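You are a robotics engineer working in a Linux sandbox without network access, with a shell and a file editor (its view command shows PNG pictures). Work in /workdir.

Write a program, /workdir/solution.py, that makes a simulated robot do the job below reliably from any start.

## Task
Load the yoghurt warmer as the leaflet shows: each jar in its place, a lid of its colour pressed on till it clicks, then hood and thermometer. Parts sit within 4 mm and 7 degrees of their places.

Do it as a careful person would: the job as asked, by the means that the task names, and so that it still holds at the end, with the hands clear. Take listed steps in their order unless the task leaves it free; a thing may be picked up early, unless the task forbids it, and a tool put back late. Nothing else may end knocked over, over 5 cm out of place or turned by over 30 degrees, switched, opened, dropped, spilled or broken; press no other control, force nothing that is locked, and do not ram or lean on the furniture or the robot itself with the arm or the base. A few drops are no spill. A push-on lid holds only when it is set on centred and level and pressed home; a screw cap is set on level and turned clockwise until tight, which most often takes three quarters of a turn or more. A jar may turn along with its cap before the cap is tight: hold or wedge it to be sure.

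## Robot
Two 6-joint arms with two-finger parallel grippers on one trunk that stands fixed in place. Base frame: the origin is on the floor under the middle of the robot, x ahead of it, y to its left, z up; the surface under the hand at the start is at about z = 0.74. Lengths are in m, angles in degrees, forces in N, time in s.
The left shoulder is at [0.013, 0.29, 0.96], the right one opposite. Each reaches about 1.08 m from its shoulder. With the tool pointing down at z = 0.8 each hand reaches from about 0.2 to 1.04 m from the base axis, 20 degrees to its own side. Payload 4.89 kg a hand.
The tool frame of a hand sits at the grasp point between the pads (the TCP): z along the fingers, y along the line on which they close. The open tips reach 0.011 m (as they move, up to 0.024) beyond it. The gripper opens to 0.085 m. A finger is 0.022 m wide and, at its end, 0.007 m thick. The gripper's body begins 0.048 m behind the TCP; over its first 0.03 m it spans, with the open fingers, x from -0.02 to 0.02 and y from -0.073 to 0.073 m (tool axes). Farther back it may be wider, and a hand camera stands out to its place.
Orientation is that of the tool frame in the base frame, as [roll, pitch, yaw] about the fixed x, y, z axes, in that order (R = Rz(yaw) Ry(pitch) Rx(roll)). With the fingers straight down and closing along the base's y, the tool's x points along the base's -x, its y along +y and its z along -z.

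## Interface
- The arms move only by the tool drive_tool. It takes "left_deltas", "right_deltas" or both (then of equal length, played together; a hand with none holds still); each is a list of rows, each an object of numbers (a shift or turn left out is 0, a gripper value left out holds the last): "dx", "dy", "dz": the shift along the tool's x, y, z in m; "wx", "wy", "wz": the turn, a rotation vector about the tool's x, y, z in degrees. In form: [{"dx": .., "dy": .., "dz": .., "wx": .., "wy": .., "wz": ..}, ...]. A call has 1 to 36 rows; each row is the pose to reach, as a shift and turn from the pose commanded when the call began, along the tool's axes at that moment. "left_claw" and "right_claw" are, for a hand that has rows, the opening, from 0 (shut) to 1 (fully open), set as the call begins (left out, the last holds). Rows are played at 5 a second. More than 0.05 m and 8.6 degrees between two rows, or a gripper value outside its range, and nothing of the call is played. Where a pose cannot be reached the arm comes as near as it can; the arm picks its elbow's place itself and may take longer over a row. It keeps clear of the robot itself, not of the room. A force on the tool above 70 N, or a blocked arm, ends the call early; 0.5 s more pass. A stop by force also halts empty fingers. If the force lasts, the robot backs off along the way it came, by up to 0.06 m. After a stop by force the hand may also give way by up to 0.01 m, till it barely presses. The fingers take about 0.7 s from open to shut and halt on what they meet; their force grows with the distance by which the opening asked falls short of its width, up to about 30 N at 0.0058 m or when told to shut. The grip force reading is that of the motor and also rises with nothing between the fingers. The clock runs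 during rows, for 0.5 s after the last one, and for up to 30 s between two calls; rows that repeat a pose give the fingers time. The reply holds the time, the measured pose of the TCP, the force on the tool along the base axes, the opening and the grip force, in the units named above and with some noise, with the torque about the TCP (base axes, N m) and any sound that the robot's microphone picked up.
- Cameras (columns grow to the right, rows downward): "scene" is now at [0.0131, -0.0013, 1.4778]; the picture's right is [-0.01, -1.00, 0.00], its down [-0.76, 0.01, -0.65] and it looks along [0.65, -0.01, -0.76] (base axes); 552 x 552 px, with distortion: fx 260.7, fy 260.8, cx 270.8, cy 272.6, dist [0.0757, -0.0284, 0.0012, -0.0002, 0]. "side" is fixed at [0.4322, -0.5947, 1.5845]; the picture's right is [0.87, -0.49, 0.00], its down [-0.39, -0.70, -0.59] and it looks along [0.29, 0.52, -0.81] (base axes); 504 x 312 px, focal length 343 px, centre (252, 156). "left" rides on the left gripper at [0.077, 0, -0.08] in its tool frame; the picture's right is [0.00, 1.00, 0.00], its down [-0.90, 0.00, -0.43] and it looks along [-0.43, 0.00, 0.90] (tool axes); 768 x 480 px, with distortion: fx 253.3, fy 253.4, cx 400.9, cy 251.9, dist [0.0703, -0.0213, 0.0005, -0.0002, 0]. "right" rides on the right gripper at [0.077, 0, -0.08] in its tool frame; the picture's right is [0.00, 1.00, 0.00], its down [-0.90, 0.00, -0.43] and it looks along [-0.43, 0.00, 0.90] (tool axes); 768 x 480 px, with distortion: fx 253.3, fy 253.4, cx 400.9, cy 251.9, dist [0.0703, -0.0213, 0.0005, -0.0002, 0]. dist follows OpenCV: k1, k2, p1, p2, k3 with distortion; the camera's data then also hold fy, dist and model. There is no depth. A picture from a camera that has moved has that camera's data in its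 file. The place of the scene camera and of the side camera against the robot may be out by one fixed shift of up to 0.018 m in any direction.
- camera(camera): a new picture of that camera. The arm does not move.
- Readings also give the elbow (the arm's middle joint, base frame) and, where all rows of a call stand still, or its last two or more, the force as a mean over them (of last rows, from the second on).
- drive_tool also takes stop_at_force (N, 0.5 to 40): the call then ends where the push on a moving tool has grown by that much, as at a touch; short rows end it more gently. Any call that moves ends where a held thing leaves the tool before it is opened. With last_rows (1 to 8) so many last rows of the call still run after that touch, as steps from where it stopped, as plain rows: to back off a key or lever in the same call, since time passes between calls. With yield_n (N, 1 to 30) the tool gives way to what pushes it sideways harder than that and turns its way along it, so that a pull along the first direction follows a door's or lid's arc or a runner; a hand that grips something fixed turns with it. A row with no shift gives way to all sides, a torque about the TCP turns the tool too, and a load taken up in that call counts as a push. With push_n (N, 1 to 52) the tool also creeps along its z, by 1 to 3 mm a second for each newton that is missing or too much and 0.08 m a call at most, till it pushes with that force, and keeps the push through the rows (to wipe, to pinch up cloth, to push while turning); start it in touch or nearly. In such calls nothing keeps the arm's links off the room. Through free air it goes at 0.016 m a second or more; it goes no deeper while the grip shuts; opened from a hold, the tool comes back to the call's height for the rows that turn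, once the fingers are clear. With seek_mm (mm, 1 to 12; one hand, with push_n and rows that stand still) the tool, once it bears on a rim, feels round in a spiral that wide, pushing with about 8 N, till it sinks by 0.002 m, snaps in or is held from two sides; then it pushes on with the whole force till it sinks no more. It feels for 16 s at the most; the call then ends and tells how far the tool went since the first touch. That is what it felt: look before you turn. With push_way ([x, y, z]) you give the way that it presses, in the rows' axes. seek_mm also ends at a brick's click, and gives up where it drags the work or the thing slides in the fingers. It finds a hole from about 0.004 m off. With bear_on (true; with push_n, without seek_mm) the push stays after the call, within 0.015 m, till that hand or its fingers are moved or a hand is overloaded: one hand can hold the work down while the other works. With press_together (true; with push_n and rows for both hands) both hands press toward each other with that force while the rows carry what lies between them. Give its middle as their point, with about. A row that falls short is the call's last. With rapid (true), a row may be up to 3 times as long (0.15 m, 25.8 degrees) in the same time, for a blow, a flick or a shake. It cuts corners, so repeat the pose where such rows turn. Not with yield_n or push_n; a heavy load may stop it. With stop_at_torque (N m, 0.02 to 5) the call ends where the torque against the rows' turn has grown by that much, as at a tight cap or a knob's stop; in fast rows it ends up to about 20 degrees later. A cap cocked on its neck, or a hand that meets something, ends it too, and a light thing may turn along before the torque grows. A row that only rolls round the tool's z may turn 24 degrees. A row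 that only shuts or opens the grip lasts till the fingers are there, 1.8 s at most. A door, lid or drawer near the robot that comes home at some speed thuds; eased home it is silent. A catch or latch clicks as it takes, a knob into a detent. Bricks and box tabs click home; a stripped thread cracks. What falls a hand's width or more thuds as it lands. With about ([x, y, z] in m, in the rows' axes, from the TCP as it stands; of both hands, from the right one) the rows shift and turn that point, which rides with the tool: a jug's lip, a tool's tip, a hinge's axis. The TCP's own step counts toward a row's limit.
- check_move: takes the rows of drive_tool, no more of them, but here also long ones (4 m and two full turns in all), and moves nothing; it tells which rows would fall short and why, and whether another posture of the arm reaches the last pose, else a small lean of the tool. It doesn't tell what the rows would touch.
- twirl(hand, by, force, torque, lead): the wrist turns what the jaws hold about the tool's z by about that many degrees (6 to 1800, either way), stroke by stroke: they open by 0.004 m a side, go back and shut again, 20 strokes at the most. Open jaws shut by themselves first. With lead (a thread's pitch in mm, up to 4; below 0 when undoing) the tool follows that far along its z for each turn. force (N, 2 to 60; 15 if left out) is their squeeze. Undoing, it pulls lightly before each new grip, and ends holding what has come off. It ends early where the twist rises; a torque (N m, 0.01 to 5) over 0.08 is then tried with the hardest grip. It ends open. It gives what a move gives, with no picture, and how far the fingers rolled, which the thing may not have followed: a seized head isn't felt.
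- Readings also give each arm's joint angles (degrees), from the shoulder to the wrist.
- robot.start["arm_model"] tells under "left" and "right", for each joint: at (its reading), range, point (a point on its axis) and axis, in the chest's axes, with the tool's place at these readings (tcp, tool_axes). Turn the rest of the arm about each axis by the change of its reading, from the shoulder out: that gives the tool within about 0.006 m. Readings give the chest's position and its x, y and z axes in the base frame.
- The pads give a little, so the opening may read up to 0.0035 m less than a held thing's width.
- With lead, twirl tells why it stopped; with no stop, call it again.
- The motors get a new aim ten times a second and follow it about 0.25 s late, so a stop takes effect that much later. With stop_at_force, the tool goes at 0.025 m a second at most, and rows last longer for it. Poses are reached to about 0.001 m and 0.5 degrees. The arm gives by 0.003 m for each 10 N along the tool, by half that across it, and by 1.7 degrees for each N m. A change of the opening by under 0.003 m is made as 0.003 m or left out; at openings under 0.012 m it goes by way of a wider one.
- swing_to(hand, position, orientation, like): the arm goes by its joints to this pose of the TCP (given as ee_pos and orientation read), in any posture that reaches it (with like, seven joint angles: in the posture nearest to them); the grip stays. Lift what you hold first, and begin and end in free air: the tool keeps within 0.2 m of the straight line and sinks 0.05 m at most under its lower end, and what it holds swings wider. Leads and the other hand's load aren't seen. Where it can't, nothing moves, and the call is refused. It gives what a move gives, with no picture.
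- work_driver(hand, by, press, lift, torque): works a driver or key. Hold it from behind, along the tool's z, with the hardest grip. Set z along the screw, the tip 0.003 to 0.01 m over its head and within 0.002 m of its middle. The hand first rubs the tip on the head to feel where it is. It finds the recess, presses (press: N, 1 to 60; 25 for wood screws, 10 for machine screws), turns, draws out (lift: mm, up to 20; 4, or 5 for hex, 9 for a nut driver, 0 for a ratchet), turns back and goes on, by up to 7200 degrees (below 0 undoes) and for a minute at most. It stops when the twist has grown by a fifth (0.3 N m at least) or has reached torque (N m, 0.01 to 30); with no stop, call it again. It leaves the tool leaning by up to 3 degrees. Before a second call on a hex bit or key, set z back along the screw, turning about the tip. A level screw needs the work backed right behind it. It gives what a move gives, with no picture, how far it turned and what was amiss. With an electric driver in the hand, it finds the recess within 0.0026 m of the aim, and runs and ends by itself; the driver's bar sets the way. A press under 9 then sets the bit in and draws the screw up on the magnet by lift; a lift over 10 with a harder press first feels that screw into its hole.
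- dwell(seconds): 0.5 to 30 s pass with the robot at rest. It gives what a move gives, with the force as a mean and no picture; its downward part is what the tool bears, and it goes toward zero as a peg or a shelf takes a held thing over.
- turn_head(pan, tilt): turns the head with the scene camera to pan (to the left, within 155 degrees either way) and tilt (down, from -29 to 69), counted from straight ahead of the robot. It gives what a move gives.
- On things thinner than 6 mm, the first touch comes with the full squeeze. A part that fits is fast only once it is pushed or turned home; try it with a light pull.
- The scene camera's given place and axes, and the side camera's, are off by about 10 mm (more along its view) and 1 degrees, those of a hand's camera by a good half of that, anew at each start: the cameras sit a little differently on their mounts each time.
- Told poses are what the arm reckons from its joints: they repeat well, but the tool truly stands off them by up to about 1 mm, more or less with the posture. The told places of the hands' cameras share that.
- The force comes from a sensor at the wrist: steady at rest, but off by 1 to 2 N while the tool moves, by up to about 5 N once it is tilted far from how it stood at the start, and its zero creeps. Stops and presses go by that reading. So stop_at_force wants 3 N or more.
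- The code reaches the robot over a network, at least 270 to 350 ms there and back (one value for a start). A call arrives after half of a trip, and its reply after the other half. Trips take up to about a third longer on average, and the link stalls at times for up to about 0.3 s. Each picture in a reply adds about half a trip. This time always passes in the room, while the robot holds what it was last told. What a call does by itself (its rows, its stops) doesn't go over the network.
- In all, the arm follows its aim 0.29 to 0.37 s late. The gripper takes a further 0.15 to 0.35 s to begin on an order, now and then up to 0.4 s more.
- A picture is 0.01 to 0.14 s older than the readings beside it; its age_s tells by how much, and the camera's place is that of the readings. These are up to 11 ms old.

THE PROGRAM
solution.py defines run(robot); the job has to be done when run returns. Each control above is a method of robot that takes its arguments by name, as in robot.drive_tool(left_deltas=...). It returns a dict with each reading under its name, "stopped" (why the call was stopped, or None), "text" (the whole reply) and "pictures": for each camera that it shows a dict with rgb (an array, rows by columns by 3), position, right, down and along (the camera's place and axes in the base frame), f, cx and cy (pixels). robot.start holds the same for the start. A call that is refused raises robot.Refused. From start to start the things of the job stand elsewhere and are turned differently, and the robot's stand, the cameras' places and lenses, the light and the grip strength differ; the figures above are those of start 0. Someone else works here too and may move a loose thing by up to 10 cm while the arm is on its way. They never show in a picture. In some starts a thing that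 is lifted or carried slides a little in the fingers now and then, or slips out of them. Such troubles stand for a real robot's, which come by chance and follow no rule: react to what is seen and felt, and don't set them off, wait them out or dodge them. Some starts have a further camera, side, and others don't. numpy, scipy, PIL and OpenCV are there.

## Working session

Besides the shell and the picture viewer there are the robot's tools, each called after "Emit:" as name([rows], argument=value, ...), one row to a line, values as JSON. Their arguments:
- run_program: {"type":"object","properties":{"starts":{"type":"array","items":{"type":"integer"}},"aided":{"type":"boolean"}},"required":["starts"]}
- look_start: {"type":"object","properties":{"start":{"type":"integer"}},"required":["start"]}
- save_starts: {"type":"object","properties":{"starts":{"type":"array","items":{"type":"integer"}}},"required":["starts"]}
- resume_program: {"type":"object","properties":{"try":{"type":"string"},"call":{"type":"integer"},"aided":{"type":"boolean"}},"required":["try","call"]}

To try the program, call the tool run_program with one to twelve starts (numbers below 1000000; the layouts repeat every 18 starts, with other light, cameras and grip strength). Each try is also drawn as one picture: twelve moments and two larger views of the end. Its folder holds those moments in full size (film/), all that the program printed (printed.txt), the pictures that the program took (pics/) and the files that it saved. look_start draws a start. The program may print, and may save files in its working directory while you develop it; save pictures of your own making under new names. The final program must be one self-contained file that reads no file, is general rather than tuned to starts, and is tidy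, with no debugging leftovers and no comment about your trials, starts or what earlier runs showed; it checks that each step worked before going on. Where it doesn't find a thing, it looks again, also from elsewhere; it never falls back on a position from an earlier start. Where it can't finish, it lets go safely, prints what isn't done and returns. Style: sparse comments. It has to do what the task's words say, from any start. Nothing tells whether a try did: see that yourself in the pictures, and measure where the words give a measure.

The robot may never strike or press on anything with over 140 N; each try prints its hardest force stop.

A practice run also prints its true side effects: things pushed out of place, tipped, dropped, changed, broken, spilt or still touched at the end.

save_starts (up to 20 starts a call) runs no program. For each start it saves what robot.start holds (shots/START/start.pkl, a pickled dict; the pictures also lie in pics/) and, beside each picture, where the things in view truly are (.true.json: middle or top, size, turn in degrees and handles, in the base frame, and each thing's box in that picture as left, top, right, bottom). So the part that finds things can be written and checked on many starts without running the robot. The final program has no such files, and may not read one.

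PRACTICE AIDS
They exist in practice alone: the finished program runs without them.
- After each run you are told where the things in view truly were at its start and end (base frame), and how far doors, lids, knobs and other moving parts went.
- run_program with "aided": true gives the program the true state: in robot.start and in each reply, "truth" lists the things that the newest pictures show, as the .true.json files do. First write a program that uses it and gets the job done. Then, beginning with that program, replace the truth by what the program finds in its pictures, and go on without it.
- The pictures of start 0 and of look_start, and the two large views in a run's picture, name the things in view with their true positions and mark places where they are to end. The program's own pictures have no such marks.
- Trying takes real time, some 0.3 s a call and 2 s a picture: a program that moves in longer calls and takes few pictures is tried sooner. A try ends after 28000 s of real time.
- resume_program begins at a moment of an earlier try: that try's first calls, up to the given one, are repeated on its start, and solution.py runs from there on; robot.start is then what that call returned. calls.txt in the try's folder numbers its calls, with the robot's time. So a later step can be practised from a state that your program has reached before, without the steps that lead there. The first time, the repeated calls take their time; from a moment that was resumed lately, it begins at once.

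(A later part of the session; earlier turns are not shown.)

View /workdir/v/a.png

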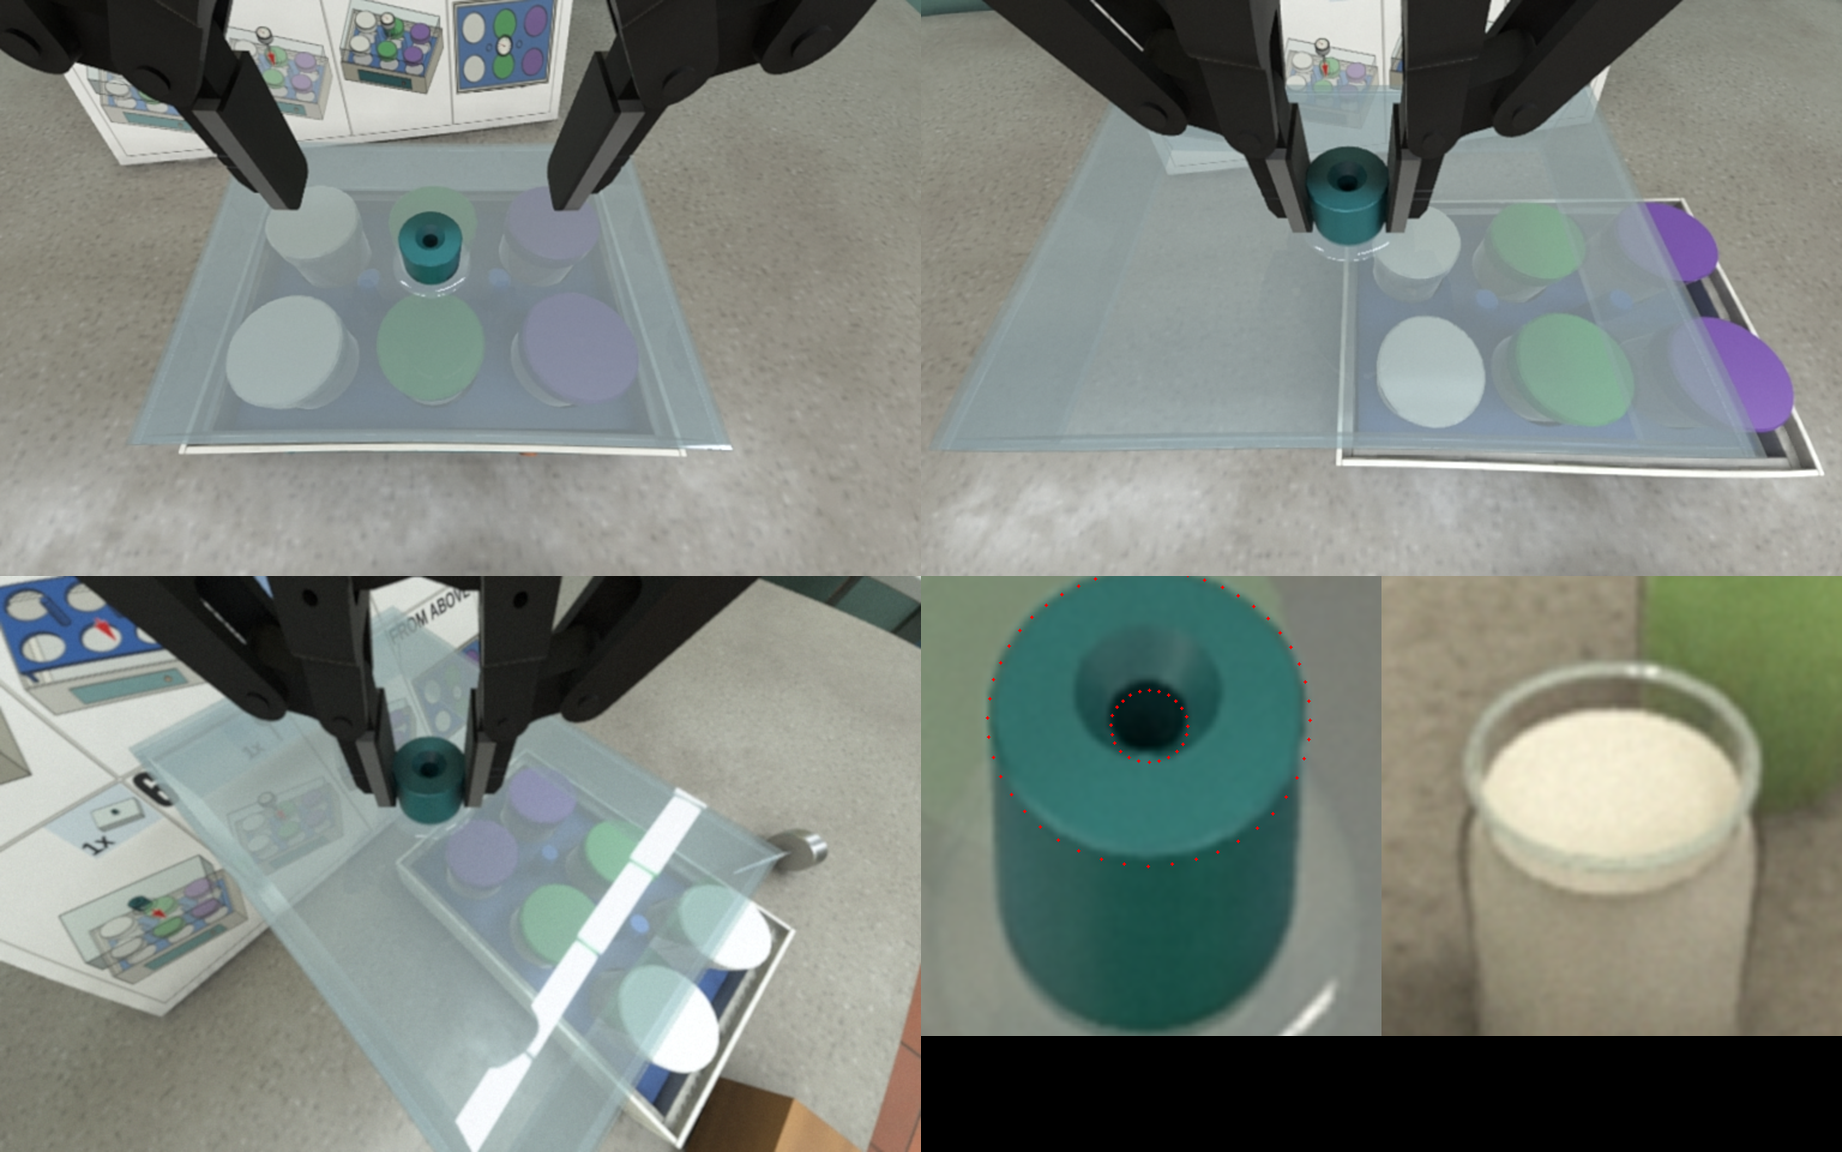

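```bash
cd /workdir && wc -l s1_vision.py s2_arm.py s3_job.py dev.py && cat s1_vision.py
```

```text
  471 s1_vision.py
  253 s2_arm.py
  497 s3_job.py
   81 dev.py
 1302 total
"""Loads the yoghurt warmer: rack, jars, lids, hood, thermometer."""
from collections import namedtuple
from copy import copy
from dataclasses import dataclass
from functools import lru_cache
from itertools import permutations, product

import cv2
import numpy as np
from scipy.optimize import least_squares
from scipy.spatial.transform import Rotation

MM = 0.001
TABLE = 0.74
UP = np.array([0.0, 0.0, 1.0])
COLOURS = ("white", "green", "purple")
HUES = dict(zip(COLOURS, ("grey", "green", "purple")))

# Heights count from a part's own foot.
WARMER_FLOOR, WARMER_LEDGE, WARMER_TOP = 10 * MM, 44 * MM, 50.8 * MM
RACK_PLATE, POST_TOP, POST_OFFSET = 21 * MM, 58 * MM, 36 * MM
HOLE_PITCH, HOLE_ROW = 72 * MM, 37 * MM
JAR_TOP, LID_TOP, LID_SEAT = 57.8 * MM, 12.4 * MM, 49.2 * MM
HOOD_TOP, KNOB_TOP = 38.2 * MM, 62 * MM
DIAL_RADIUS, DIAL_HALF, STEM_END = 18 * MM, 6.5 * MM, 65.5 * MM
BLOCK_TOP = 55 * MM
LEAFLET_HALF, LEAFLET_SLANT, LEAFLET_SLOPE = 0.21, 0.3, 60


def turn(axis, degrees):
    return Rotation.from_euler(axis, degrees, degrees=True).as_matrix()


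def wrap(degrees, period=360.0):
    return (degrees + period / 2) % period - period / 2


def length(vectors):
    return np.linalg.norm(vectors, axis=-1)


def unit(vectors):
    return vectors / length(vectors)[..., None]


class Frame:
    """A rigid pose; calling it maps local points into the parent frame."""

    def __init__(self, origin, axes=np.eye(3)):
        self.origin, self.axes = np.array(origin, float), axes

    def __call__(self, points):
        return np.asarray(points) @ self.axes.T + self.origin

    def __matmul__(self, other):
        return Frame(self(other.origin), self.axes @ other.axes)

    def inverse(self):
        return Frame(-self.origin @ self.axes, self.axes.T)

    @property
    def xy(self):
        return self.origin[:2]

    @property
    def yaw(self):
        return np.degrees(np.arctan2(self.axes[1, 0], self.axes[0, 0]))

    @property
    def lean(self):
        return np.degrees(np.arccos(min(abs(self.axes[2, 2]), 1)))

    @property
    def rotation(self):
        return Rotation.from_matrix(self.axes).as_rotvec(degrees=True)

    def shifted(self, shift):
        return Frame(self.origin + shift, self.axes)

    def spun(self, degrees):
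        return Frame(self.origin, turn("z", degrees) @ self.axes)


def flat(xy, height=0.0, yaw=0.0):
    return Frame([xy[0], xy[1], TABLE + height], turn("z", yaw))


# ---------------------------------------------------------------- pictures

def tip_reach(opening):
    """How far the fingertips stand out beyond the TCP."""
    return np.sqrt(0.057 ** 2 - (opening / 2 - 0.006) ** 2) - 0.0328


def lattice(xs, ys, zs):
    return np.stack(np.meshgrid(xs, ys, zs, indexing="ij"), -1).reshape(-1, 3)


def tool_frame(reply, side):
    return Frame(reply[side + "_ee_pos"], turn("xyz", reply[side + "_orientation"]))


class View:
    """A hand camera's picture as log brightness, red/green and blue/green against the table."""

    def __init__(self, reply, side, mount, grey=None):
        self.picture = picture = reply["pictures"][side]
        axes = np.column_stack([picture["right"], picture["down"], picture["along"]])
        self.told = Frame(picture["position"], Rotation.from_matrix(axes).as_matrix())
        self.tool = tool_frame(reply, side)
        self.opening = reply[side + "_grip_width"]
        smooth = cv2.GaussianBlur(np.float32(picture["rgb"]), (0, 0), 0.7)
        red, green, blue = cv2.split(np.log(smooth + 8))
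        tones = cv2.merge([(red + green + blue) / 3, red - green, blue - green])
        if grey is None:
            some = tones[:280:3, ::3].reshape(-1, 3)
            dull = (abs(some[:, 1] - 0.07) < 0.2) & (abs(some[:, 2] + 0.1) < 0.25)
            grey = np.median(some[dull & (some[:, 0] > 3.9)], axis=0)
        self.grey, self.tones = grey, tones - grey
        self.remount(mount)

    def camera_with(self, mount):
        return self.told @ Frame(mount[:3], Rotation.from_rotvec(mount[3:]).as_matrix())

    def remount(self, mount):
        """Applies the camera's mounting error and blanks out the gripper."""
        self.camera = self.camera_with(mount)
        half, tip = self.opening / 2, tip_reach(self.opening)
        pad = lattice([-0.011, 0.011], [half, half + 0.012], [tip - 0.045, tip])
        link = np.r_[lattice([-0.017, 0.017], [half - 0.001, half + 0.026], [tip - 0.041]),
                     lattice([-0.02, 0.02], [0.012, 0.073], [-0.07])]
        palm = lattice([-0.02, 0.02], [0, 0.04], [-0.07, -0.047])
        self.image = self.tones.copy()
        for part, mirror in product((pad, link, palm), (1, -1)):
            self.blank(self.tool(part * [1, mirror, 1]))

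    def blank(self, corners):
        hull = cv2.convexHull(np.int32(self.project(corners)))
        cv2.fillConvexPoly(self.image, hull, (np.nan,) * 3)
        cv2.polylines(self.image, [hull], True, (np.nan,) * 3, 6)

    def without(self, things):
        """A copy in which these things are blanked out."""
        view = copy(self)
        view.image = self.image.copy()
        for thing in things:
            for solid in thing.kind.solids:
                view.blank(thing.pose(solid.points))
        return view

    def project(self, points, camera=None):
        camera, lens = camera or self.camera, self.picture
        local = (points - camera.origin) @ camera.axes
        depth = np.maximum(local[..., 2], 0.005)
        x, y = local[..., 0] / depth, local[..., 1] / depth
        k1, k2, p1, p2, k3 = lens.get("dist", np.zeros(5))
        r2 = np.minimum(x * x + y * y, 3.0)
        gain = 1 + r2 * (k1 + r2 * (k2 + r2 * k3))
        u = x * gain + 2 * p1 * x * y + p2 * (r2 + 2 * x * x)
        v = y * gain + 2 * p2 * x * y + p1 * (r2 + 2 * y * y)
        return np.stack([lens["f"] * u + lens["cx"] - 0.5,
                         lens.get("fy", lens["f"]) * v + lens["cy"] - 0.5], -1)

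    def sample(self, points):
        """Tones at a 2-D array of points; NaN where they are out of sight."""
        return cv2.remap(self.image, np.float32(self.project(points)), None,
                         cv2.INTER_LINEAR, borderValue=(np.nan,) * 3)


# ---------------------------------------------------------------- outlines

def ramp(value, low, high):
    return np.clip((value - low) / (high - low), 0, 1)


TINTS = {
    "white": lambda v, r, b: ramp(v, 0.05, 0.25) * ramp(abs(r) + abs(b), 0.35, 0.2),
    "green": lambda v, r, b: ramp(np.minimum(-b, -2 * r), 0.1, 0.25),
    "purple": lambda v, r, b: ramp(np.minimum(b, 2 * r), 0.08, 0.2),
    "blue": lambda v, r, b: ramp(np.minimum(b, -r), 0.18, 0.32),
    "teal": lambda v, r, b: ramp(-r - 2 * abs(b - 0.1), 0.15, 0.35),
    "wood": lambda v, r, b: ramp(np.minimum(r, -b), 0.08, 0.18),
    "clear": lambda v, r, b: ramp(b - r, 0.04, 0.14) * ramp(abs(r) + abs(b), 0.6, 0.4),
    "grey": lambda v, r, b: ramp(abs(r) + abs(b), 0.25, 0.12),
}


def tint(name, tones):
    return TINTS[name](tones[..., 0], tones[..., 1], tones[..., 2])


def dot(a, b):
    return np.einsum("...i,...i", a, b)


def border(name):
    """Cue for a step in colour that has the named tint on its inner side."""
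    def cue(inner, _, outer):
        step = inner - outer
        size = np.maximum(step[..., 0], 0) if name == "white" else np.sqrt(dot(step, step))
        return tint(name, inner) * size
    return cue


def streak(inner, middle, outer):
    """Cue for a thin line: its colour is no blend of those on its two sides."""
    span, offset = outer - inner, middle - inner
    rest = offset - span * np.clip(dot(offset, span) / (dot(span, span) + 1e-6), 0, 1)[..., None]
    return 2 * np.sqrt(dot(rest, rest))


def bright_streak(inner, middle, outer):
    return 2 * np.maximum(middle[..., 0] - np.maximum(inner[..., 0], outer[..., 0]), 0)


def brighter(inner, _, outer):
    return np.maximum(inner[..., 0] - outer[..., 0], 0)


def shade(_, middle, outer):
    return 1.5 * np.maximum(outer[..., 0] - middle[..., 0], 0)


def bluer(inner, _, outer):
    step = inner - outer
    return 1.5 * np.maximum(step[..., 2] - step[..., 1], 0) * tint("clear", inner)


# An edge is probed `gap` to either side of its points, along their outward normals.
# Where it faces the camera, the outline runs along the foot of the `wall` under it.
Edge = namedtuple("Edge", "points normals cue gap wall", defaults=[0])


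def ring(radius, height, cue, gap=0.6 * MM, centre=(0, 0), count=64):
    angles = np.linspace(0, 2 * np.pi, count, endpoint=False)
    normals = np.c_[np.cos(angles), np.sin(angles), np.zeros(count)]
    return Edge(normals * radius + [*centre, height], normals, cue, gap)


def line(start, end, height, cue, gap=0.6 * MM, count=24):
    along = unit(np.subtract(end, start, dtype=float))
    points = np.linspace([*start, height], [*end, height], count + 2)[1:-1]
    return Edge(points, np.tile([along[1], -along[0], 0], (count, 1)), cue, gap)


def joined(edges):
    return edges[0]._replace(points=np.concatenate([e.points for e in edges]),
                             normals=np.concatenate([e.normals for e in edges]))


def rectangle(a, b, height, cue, gap=0.6 * MM, count=24):
    corners = [(-a, -b), (a, -b), (a, b), (-a, b)]
    return joined([line(corners[i - 1], corners[i], height, cue, gap, count) for i in range(4)])


HOLES = [(column * HOLE_PITCH, row * HOLE_ROW) for column in (-1, 0, 1) for row in (-1, 1)]
LID_SIDE = {c: [ring(26.3 * MM, LID_TOP, border(hue))._replace(wall=12.4 * MM)]
            for c, hue in HUES.items()}
LID = {**LID_SIDE, "white": [ring(26.5 * MM, LID_TOP, border("white"))]}
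RIM = [ring(21.45 * MM, JAR_TOP, streak, 2 * MM, count=96)]
JAR = {c: [ring(21.5 * MM, 50 * MM, border(c), 7 * MM),
           ring(20.5 * MM, 50 * MM, border(c), 3 * MM, count=32)] for c in COLOURS}
WARMER = [rectangle(116.8 * MM, 81.8 * MM, WARMER_TOP, bright_streak, 2.2 * MM, 40)]
RACK = [joined([rectangle(108.5 * MM, 73.5 * MM, RACK_PLATE, border("blue"))._replace(wall=2 * MM)]
               + [ring(-26.2 * MM, RACK_PLATE, None, centre=h, count=32) for h in HOLES])]
KNOB = [ring(14 * MM, KNOB_TOP, border("teal"), count=48)._replace(wall=21 * MM),
        ring(-3.4 * MM, KNOB_TOP - 3 * MM, brighter, count=24)]
HOOD = [rectangle(113.8 * MM, 78.9 * MM, HOOD_TOP, bluer, 1 * MM, 40)] + KNOB
BLOCK = [rectangle(25 * MM, 28 * MM, BLOCK_TOP, border("wood"), count=10)]
PAGE = Frame([0, 0, 6 * MM], turn("y", -LEAFLET_SLOPE))
LEAFLET = ([line((0, LEAFLET_HALF), (0, -LEAFLET_HALF), PAGE.origin[2], border("white"), 2 * MM)]
           + [Edge(PAGE([[up, s * LEAFLET_HALF, 0] for s in (-1, 1)] * 3),
                   np.array([[0.0, s, 0] for s in (-1, 1)] * 3), border("white"), 2 * MM)
              for up in (0.02, 0.08, 0.15, 0.23)])
STEM = line((DIAL_HALF + MM, 0), (STEM_END, 0), 0, bright_streak, 3.5 * MM, 20)
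DIAL_SIDES = joined([line((x, -x), (x, x), 17.5 * MM, brighter, MM, 6)
                     for x in (-DIAL_HALF, DIAL_HALF)])
DIAL_GLINT = line((0, -5 * MM), (0, 5 * MM), 17.5 * MM, bright_streak, 9 * MM, 8)
DIAL_FACE = [ring(17.5 * MM, 0, brighter, MM)]
DIAL_SHADOW = ring(20 * MM, -DIAL_RADIUS, shade, 20 * MM, count=12)


# ---------------------------------------------------------------- finding

def sweep(views, shape, centre, reach, yaws=(0,), height=0.0, step=2 * MM, slack=0):
    """Scores a level shape at each place and turn; gives the best score and turn per place."""
    margin = int(max(length(e.points[:, :2]).max() for e in shape) / step) + 2
    rows, columns = (2 * np.ceil(np.broadcast_to(reach, 2) / step) + 1).astype(int)
    xs, ys = (c + (np.arange(n + 2 * margin) - n // 2 - margin) * step
              for c, n in zip(centre, (rows, columns)))
    angles = np.arange(16) * np.pi / 8
    grow = np.ones((2 * slack + 1,) * 2, np.uint8)
    layers = []
    for edge in shape:
        plane = lattice(xs, ys, [TABLE + height + edge.points[0, 2]]).reshape(len(xs), -1, 3)
        total = np.zeros((16, len(xs), len(ys)), np.float32)
        weights = np.zeros_like(total)
        gap = np.hypot(edge.gap / step, 1.3)
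        for view in views:
            middle = view.sample(plane)
            weight = np.float32(unit(view.camera.origin - plane)[..., 2] ** 4)
            beside = [cv2.warpAffine(middle, np.array([[1, 0, -gap * np.sin(a)],
                                                       [0, 1, -gap * np.cos(a)]]),
                                     (len(ys), len(xs)), borderMode=cv2.BORDER_REPLICATE)
                      for a in angles]
            for k in range(16):
                cue = edge.cue(beside[k - 8], middle, beside[k])
                seen = ~np.isnan(cue)
                cue = np.where(seen, cue * cue / (cue * cue + 0.03), 0)
                total[k] += weight * cv2.dilate(cue, grow) * seen
                weights[k] += weight * seen
        layers.append(total / (weights + 0.02 * len(views)))
    best = np.zeros((rows, columns), np.float32)
    best_yaw = np.zeros_like(best)
    for yaw in yaws:
        score, axes = np.zeros_like(best), turn("z", yaw)
        for edge, layer in zip(shape, layers):
            cells = np.rint(edge.points @ axes.T / step).astype(int) + margin
            normals = edge.normals @ axes.T
            ways = np.rint(np.arctan2(normals[:, 1], normals[:, 0]) * 8 / np.pi).astype(int)
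            for (i, j, _), k in zip(cells, ways):
                score += layer[k, i:i + rows, j:j + columns]
        best_yaw[score > best] = yaw
        best = np.maximum(best, score)
    places = lattice(xs[margin:-margin], ys[margin:-margin], [TABLE + height])
    return best.ravel() / sum(len(e.points) for e in shape), places, best_yaw.ravel()


def peaks(swept, count=1, apart=0.04):
    """The best separate (score, pose) pairs of a sweep."""
    scores, places, yaws = swept
    found = []
    for _ in range(count):
        i = scores.argmax()
        found.append((scores[i], Frame(places[i], turn("z", yaws[i]))))
        scores = np.where(length(places - places[i]) < apart, 0, scores)
    return found


def outline(view, edge, pose):
    facing = dot(pose.inverse()(view.camera.origin) - edge.points, edge.normals) > 0
    return edge._replace(points=edge.points - np.outer(facing, UP * edge.wall))


def trace(view, edge, pose, reach):
    """Follows each normal to the strongest cue: pixel, pixel-to-metre normal, found, visible."""
    step = 0.2 * MM
    n, gap = int(reach / step), int(round(edge.gap / step))
    points, normals = pose(edge.points), edge.normals @ pose.axes.T
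    tangents = np.cross(pose.axes[:, 2], normals)
    probes = points[:, None] + normals[:, None] * np.arange(-n - gap, n + gap + 1)[:, None] * step
    tones = sum(view.sample(probes + tangents[:, None] * s * MM) for s in (-0.6, 0, 0.6)) / 3
    cue = edge.cue(tones[:, :-2 * gap], tones[:, gap:-gap], tones[:, 2 * gap:])
    steep = unit(view.camera.origin - points) @ pose.axes[:, 2] > 0.4
    visible = steep & ~np.isnan(cue).any(axis=1)
    cue = np.nan_to_num(cue)
    offsets = np.arange(-n, n + 1) * step
    top = (cue * (1 - 0.3 * (offsets / reach) ** 2)).argmax(axis=1)
    strength = cue[np.arange(len(cue)), top]
    crest = np.maximum(cue - 0.7 * strength[:, None], 0)
    crest *= abs(offsets - offsets[top, None]) < 1.1 * MM
    shift = crest @ offsets / (crest.sum(axis=1) + 1e-9)
    hits = points + normals * shift[:, None]
    pixels = view.project(hits)
    across = (view.project(hits + tangents * MM) - pixels)[:, ::-1] * [1, -1]
    across *= MM / (dot(view.project(hits + normals * MM) - pixels, across)[:, None] + 1e-12)
    return pixels, across, visible & (strength > 0.05) & (top > 0) & (top < 2 * n), visible


# Freedoms of a fit: how far a pose may stray, along and about the pivot's axes (mm, degrees).
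SLIDE, LEVEL = (20, 20, 0, 0, 0, 0), (20, 20, 0, 0, 0, 10)
Fit = namedtuple("Fit", "pose support seen")


def fit(views, shape, pose, freedom=LEVEL, reaches=(4, 2.5, 1.6), pivot=None):
    """Draws an outline onto the pictures; support is the share of its visible part that matches."""
    spread = np.r_[np.multiply(freedom[:3], MM), np.radians(freedom[3:])]
    free = np.flatnonzero(spread)
    pivot = pivot or Frame(pose(np.concatenate([e.points for e in shape]).mean(axis=0)))
    local = pivot.inverse() @ pose

    def moved(values):
        change = np.zeros(6)
        change[free] = values * spread[free]
        return pivot @ Frame(change[:3], Rotation.from_rotvec(change[3:]).as_matrix()) @ local

    def misses(values):
        frame = moved(values)
        return np.concatenate([dot(view.project(frame(points)) - pixels, across)[found]
                               for view, points, pixels, across, found, _ in traces])

    values = np.zeros(len(free))
    for reach in reaches:
        edges = [(view, outline(view, edge, moved(values))) for view in views for edge in shape]
        traces = [(view, edge.points, *trace(view, edge, moved(values), reach * MM))
                  for view, edge in edges]
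        for scale in np.array([0.5, 0.3, 0.2, 0.2]) * reach * MM:
            miss = misses(values)
            slopes = np.array([(misses(values + 1e-3 * e) - miss) / 1e-3
                               for e in np.eye(len(free))])
            weighted = slopes / (1 + (miss / scale) ** 2) ** 2 / (0.7 * MM) ** 2
            values = values - np.linalg.solve(weighted @ slopes.T + np.eye(len(free)),
                                              weighted @ miss + values)
    visible = np.concatenate([t[-1] for t in traces])
    matched = np.sum(abs(misses(values)) < 0.35 * reaches[-1] * MM)
    return Fit(moved(values), matched / max(visible.sum(), 0.2 * len(visible)), visible.mean())


def locate(view, shape, pose, reach, swing=0, coarse=None, freedom=None):
    """Finds a level shape near its expected pose in one close picture."""
    yaws = pose.yaw + np.arange(-swing, swing + 0.5, 1.0)
    swept = sweep([view], coarse or shape, pose.xy, reach, yaws, pose.origin[2] - TABLE, 1.5 * MM)
    return fit([view], shape, peaks(swept)[0][1], freedom or (LEVEL if swing else SLIDE))


def calibrate(views, marks, mount, reach):
    """The mounting error that makes round things (coarse shape, shape, pose) agree in all views."""
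    sightings = []
    for view in views:
        for i, (coarse, shape, pose) in enumerate(marks):
            top = UP * shape[0].points[0, 2]
            sight = view.camera.origin - pose(top)
            if unit(sight)[2] < 0.6 or np.isnan(view.sample(pose(top)[None, None])).any():
                continue
            found = locate(view, shape, pose, reach, coarse=coarse, freedom=(20, 20, 20, 0, 0, 0))
            if found.support > 0.6 and found.seen > 0.8:
                sightings.append((view, i, top[2], view.project(found.pose(top))))

    def misses(values):
        cameras = {view: view.camera_with(values[:6]) for view in views}
        shifts = values[6:].reshape(-1, 2)
        errors = [view.project(np.r_[marks[i][2].xy + shifts[i], TABLE + top], cameras[view])
                  - pixel for view, i, top, pixel in sightings]
        return np.concatenate(errors + [values[:6] * 15, values[6:]])

    values = np.r_[mount, np.zeros(2 * len(marks))]
    for loss in ("soft_l1", "cauchy"):
        values = least_squares(misses, values, loss=loss, f_scale=0.5, x_scale=MM).x
    for view in views:
        view.remount(values[:6])
    agreed = length(misses(values)[:2 * len(sightings)].reshape(-1, 2)) < 1
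    return values[:6], agreed.sum()


def read_plan(views, leaflet):
    """The colour for each hole, from the leaflet's view from above; None if it is unreadable."""
    discs = np.array([[0.0635 + 0.395 * y, -0.1515 - 0.395 * x, 0] for x, y in HOLES])
    shifts = lattice(*[np.arange(-12, 13, 2) * MM] * 2, [0])
    probes = shifts[:, None, None] + discs[:, None] + ring(5 * MM, 0, None, count=8).points
    readings = []
    for view in views:
        tones = view.sample((leaflet @ PAGE)(probes).reshape(-1, 8, 3)).reshape(probes.shape)
        match = {colour: np.nan_to_num(tint(printed, tones)).mean(axis=2)
                 for colour, printed in HUES.items()}
        readings += [(np.prod([match[c][:, i] for i, c in enumerate(plan)], axis=0).max(), plan)
                     for plan in set(permutations(COLOURS * 2))]
    score, plan = max(readings)
    return plan if score > 0.3 else None


def face_panel(views, warmer):
    """The warmer's pose turned so that its teal panel is on the -y wall."""
    wall = lattice(np.linspace(-0.06, 0.06, 25), [-0.083], np.linspace(0.014, 0.032, 5))

    def evidence(pose):
        shares = [np.nan_to_num(tint("teal", view.sample(pose(wall)[None]))).mean()
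                  for view in views
                  if unit(pose.inverse()(view.camera.origin) - wall.mean(axis=0))[1] < -0.2]
        return max(shares, default=0.05)

    return max(warmer, warmer.spun(180), key=evidence)
```

```bash
cd /workdir && cat s2_arm.py
```

```text
# ---------------------------------------------------------------- parts

DOWN = np.diag([-1.0, 1.0, -1.0])
CAMERA = np.array([0.077, 0.0, -0.08])
FULL_OPENING = 0.0853


def hand_axes(yaw, tilt=0):
    return turn("yz", [-tilt, yaw]) @ DOWN


class Solid:
    """An upright box or cylinder, for keeping clear and for masking."""

    def __init__(self, half, low, high, frame=Frame([0, 0, 0])):
        self.frame = frame @ Frame(UP * (low + high) / 2)
        self.radius = half if np.isscalar(half) else 0
        self.half = np.r_[np.broadcast_to(half, 2) - self.radius, (high - low) / 2]
        if self.radius:
            points = [ring(half, s * self.half[2], None, count=16).points for s in (-1, 1)]
        else:
            points = [lattice(*[np.linspace(-1, 1, 5)] * 2, [-1, 1]) * self.half]
        self.points = self.frame(np.concatenate(points))

    def distance(self, points):
        outside = np.maximum(abs(self.frame.inverse()(points)) - self.half, 0)
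        return np.hypot(np.maximum(length(outside[:, :2]) - self.radius, 0), outside[:, 2])


Grip = namedtuple("Grip", "tool width anchor")


def grips(anchor, depth, width, yaws=range(0, 360, 15), tilts=(0, 12, 22, 32, 42, -22, -42)):
    """Tool poses that hold a part at `anchor`, with the fingertips `depth` below it."""
    found = []
    for yaw, tilt in product(yaws, tilts):
        axes = hand_axes(yaw, tilt)
        dip = depth * abs(axes[2, 2]) + 0.011 * abs(axes[2, 0]) - depth
        origin = anchor - axes[:, 2] * (tip_reach(width) - depth) + UP * dip
        found.append(Grip(Frame(origin, axes), width, anchor))
    return found


@dataclass(eq=False)
class Kind:
    name: str
    shape: list
    solids: list
    least: float            # the sweep score from which it counts as seen
    yaws: range = range(1)  # the turns that look different
    coarse: list = None
    in_hand: list = None
    grips: list = None
    rest: float = 0.0       # height of its origin when it lies on the table
    steepest: float = 1.0   # how far the hand may lean while fitting it


POSTS = [(-POST_OFFSET, 0, 0), (POST_OFFSET, 0, 0)]
LEAFLET_KIND = Kind(
    "leaflet", LEAFLET,
    [Solid((LEAFLET_SLANT / 2, LEAFLET_HALF + 5 * MM), -0.01, 0.004,
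           PAGE @ Frame([LEAFLET_SLANT / 2, 0, 0])),
     Solid((0.08, LEAFLET_HALF), 0, 0.008, Frame([0.08, 0, 0]))],
    0.3, range(-40, 41))
WARMER_KIND = Kind(
    "warmer", WARMER,
    [Solid(half, 0, WARMER_TOP, Frame(np.multiply(middle, s))) for s in (-1, 1)
     for half, middle in (((0.004, 0.083), (0.114, 0, 0)), ((0.118, 0.004), (0, 0.079, 0)))]
    + [Solid((0.118, 0.083), 0, WARMER_FLOOR)],
    0.18, range(0, 180, 2))
BLOCK_KIND = Kind("block", BLOCK, [Solid((0.026, 0.029), 0, BLOCK_TOP)], 0.4, range(0, 180, 6))
RACK_KIND = Kind(
    "rack", RACK,
    [Solid((0.1085, 0.0735), 0, RACK_PLATE)] + [Solid(0.008, 0, POST_TOP, Frame(p)) for p in POSTS],
    0.4, range(0, 180, 3), steepest=35,
    grips=[g for p in POSTS for g in grips(p + UP * 0.045, 0.02, 0.015)])
HOOD_KIND = Kind(
    "hood", HOOD, [Solid((0.114, 0.079), 0, HOOD_TOP), Solid(0.014, HOOD_TOP, KNOB_TOP)],
    0.28, range(0, 180, 2), steepest=35, grips=grips(UP * 0.058, 0.016, 0.028))
LID_KINDS = {c: Kind(c + " lid", LID[c], [Solid(0.027, 0, LID_TOP)], 0.5, in_hand=LID_SIDE[c],
                     grips=grips(UP * 0.012, 0.01, 0.054)) for c in COLOURS}
JAR_KINDS = {c: Kind(c + " jar", RIM, [Solid(0.025, 0, JAR_TOP)], 0.45, coarse=JAR[c], steepest=25,
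                     grips=grips(UP * 0.042, 0.014, 0.05)) for c in COLOURS}
THERMOMETER_KIND = Kind(
    "thermometer", [STEM, DIAL_SIDES],
    [Solid(radius, -DIAL_HALF, end, Frame([0, 0, 0], turn("y", 90)))
     for radius, end in ((DIAL_RADIUS, DIAL_HALF), (2.5 * MM, STEM_END))],
    0.2, range(0, 360, 4), [STEM, DIAL_GLINT, DIAL_SHADOW], rest=DIAL_RADIUS, steepest=50,
    in_hand=[STEM._replace(cue=streak)],
    grips=(grips(np.zeros(3), 0.013, 0.036, (180,), (-45,))
           + grips(np.zeros(3), 0.013, 0.036, (0, 180), (0, 15, -15, 30, -30))
           + grips(UP * 0.014, 0.009, 0.012, (90, 270), (0, 15, -15, 30, -30))))


class Thing:
    """A thing on the table or, once it is fitted, riding on its host."""

    def __init__(self, kind):
        self.kind, self.host, self.local = kind, None, None
        self.points = np.concatenate([solid.points for solid in kind.solids])

    @property
    def pose(self):
        return self.host.pose @ self.local if self.host else self.local

    @pose.setter
    def pose(self, pose):
        self.local = self.host.pose.inverse() @ pose if self.host else pose

    def move_to(self, host, pose):
        self.host = host
        self.pose = pose

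    def distance(self, points):
        local = self.pose.inverse()(points)
        return np.min([solid.distance(local) for solid in self.kind.solids], axis=0)


# ---------------------------------------------------------------- arms

class Mishap(Exception):
    """A step did not go as expected."""


@lru_cache(maxsize=64)
def hand_points(opening):
    half, tip = opening / 2, tip_reach(opening)
    parts = [lattice([-0.011, 0, 0.011], [half, half + 0.007 + up / 8], [tip - up])
             for up in np.linspace(0, 0.036, 5)]
    parts += [lattice([-0.017, 0, 0.017], half + np.linspace(0, 0.026, 3), [tip - 0.041]),
              lattice([-0.02, 0.02], np.linspace(0.008, 0.073, 5), [-0.048]),
              lattice(np.linspace(-0.056, 0.1, 8), [0.015, 0.045], [-0.08, -0.12])]
    return np.concatenate([part * [1, mirror, 1] for part in parts for mirror in (1, -1)])


class Arm:
    def __init__(self, robot, side):
        self.robot, self.side, self.sign = robot, side, 1 if side == "left" else -1
        self.shoulder = np.array([0.06, 0.42 * self.sign, 0.96])
        self.home = Frame([0.42, 0.62 * self.sign, 1.07], hand_axes(0))
        self.mount, self.grey = np.zeros(6), None
        self.held, self.grip, self.clicked = None, None, False
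        self.read(robot.start)
        self.aim, self.samples = self.pose, 1

    def read(self, reply):
        self.readings, self.pose = reply, tool_frame(reply, self.side)
        self.opening = reply[self.side + "_grip_width"]
        self.clicked |= "snap" in str(reply.get("heard"))

    @property
    def parked(self):
        return length(self.pose.origin - self.home.origin) < 0.02

    def wrist(self, tool):
        """For a tool pose: the arm's heading, its stretch, the last joint's angle, wrist points."""
        x, _, z = tool.axes.T
        centre = tool.origin - 0.242 * z
        out = centre - self.shoulder
        heading = (np.arctan2(out[1], out[0])
                   + self.sign * np.arcsin(min(0.133 / length(out[:2]), 1)))
        left = np.array([-np.sin(heading), np.cos(heading), 0])
        axis = unit(np.cross(z, left))
        bend = centre - 0.1 * axis
        forearm = bend + 0.133 * self.sign * left
        roll = np.degrees(np.arccos(np.clip(-x @ axis, -1, 1)))
        points = np.array([centre + 0.11 * z, centre + 0.05 * z, centre, bend, forearm])
        return np.degrees(heading), length(forearm - self.shoulder), roll, points

    def effort(self, tool):
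        """How awkward a pose is; infinite out of reach."""
        _, stretch, roll, _ = self.wrist(tool)
        if not 0.25 < stretch < 0.806 or roll > 155:
            return np.inf
        return tool.lean / 20 + (roll / 130) ** 2 + ramp(stretch, 0.77, 0.806) ** 2

    def path(self, start, goal, step):
        """Poses between two tool poses, turning the way that the last joint allows."""
        ends = []
        for tool in (start, goal):
            roll, pitch, yaw = Rotation.from_matrix(tool.axes @ DOWN).as_euler("xyz", degrees=True)
            heading = self.wrist(tool)[0]
            ends.append(np.r_[tool.origin, roll, pitch, heading + wrap(yaw - heading)])
        change = ends[1] - ends[0]
        count = int(max(length(change[:3]) / step, length(change[3:]) / 7)) + 1
        return [Frame(p[:3], turn("xyz", p[3:]) @ DOWN) for p in np.linspace(*ends, count + 1)[1:]]

    def drive(self, poses, **options):
        steps = [self.aim.inverse() @ pose for pose in poses]
        rows = [dict(zip(("dx", "dy", "dz", "wx", "wy", "wz"), np.r_[s.origin, s.rotation].tolist()))
                for s in steps]
        reply = self.robot.drive_tool(**{self.side + "_deltas": rows}, **options)
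        self.read(reply)
        self.aim = Frame(poses[-1].origin, Rotation.from_matrix(poses[-1].axes).as_matrix())
        stopped = reply["stopped"] or ""
        if "as much as was asked" in stopped:
            self.aim.origin[2] = self.pose.origin[2]
        if ("push_n" in options or "measured" in stopped
                or length(self.aim.origin - self.pose.origin) > 3 * MM
                or length((self.aim.inverse() @ self.pose).rotation) > 2):
            self.aim, self.samples = self.pose, 0
        if self.held and self.opening < self.grip.width - 8 * MM:
            thing = self.release()
            thing.pose = None
            raise Mishap(f"the {thing.kind.name} slipped out of the fingers")
        return stopped

    def follow(self, poses):
        """Free-air moves, which also refine the estimate of the commanded pose."""
        for i in range(0, len(poses), 22):
            batch = poses[i:i + 22]
            if self.drive(batch + batch[-1:]):
                return False
            self.samples += 1
            error, gain = self.aim.inverse() @ self.pose, max(1 / self.samples, 0.1)
            spin = Rotation.from_rotvec(error.rotation * gain, degrees=True).as_matrix()
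            self.aim = self.aim @ Frame(error.origin * gain, spin)
        return length(self.pose.origin - poses[-1].origin) < 3 * MM

    def move(self, goal, step=0.025):
        for _ in range(3):
            if self.follow(self.path(self.aim, goal, step)):
                return
        raise Mishap(f"the {self.side} arm is held up")

    def lower(self, goal, force=5, step=5 * MM):
        """Goes down until it touches something; returns the height left to the goal."""
        poses = self.path(self.aim, goal, step)
        for i in range(0, len(poses), 36):
            if self.drive(poses[i:i + 36], stop_at_force=force):
                break
        return self.pose.origin[2] - goal.origin[2]

    def jaws(self, opening):
        self.drive([self.aim] * 2, **{self.side + "_claw": min(opening / FULL_OPENING, 1.0)})

    def release(self):
        thing, self.held = self.held, None
        thing.move_to(None, thing.pose)
        return thing

    def picture(self):
        return {**self.readings, **self.robot.camera(camera=self.side)}

    def view(self, reply=None):
        return View(reply or self.picture(), self.side, self.mount, self.grey)

    def body(self, tool, opening=None):
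        """Points on the hand and on what it holds."""
        points = hand_points(round(opening or self.opening, 3))
        return tool(np.r_[points, self.held.local(self.held.points)] if self.held else points)
```

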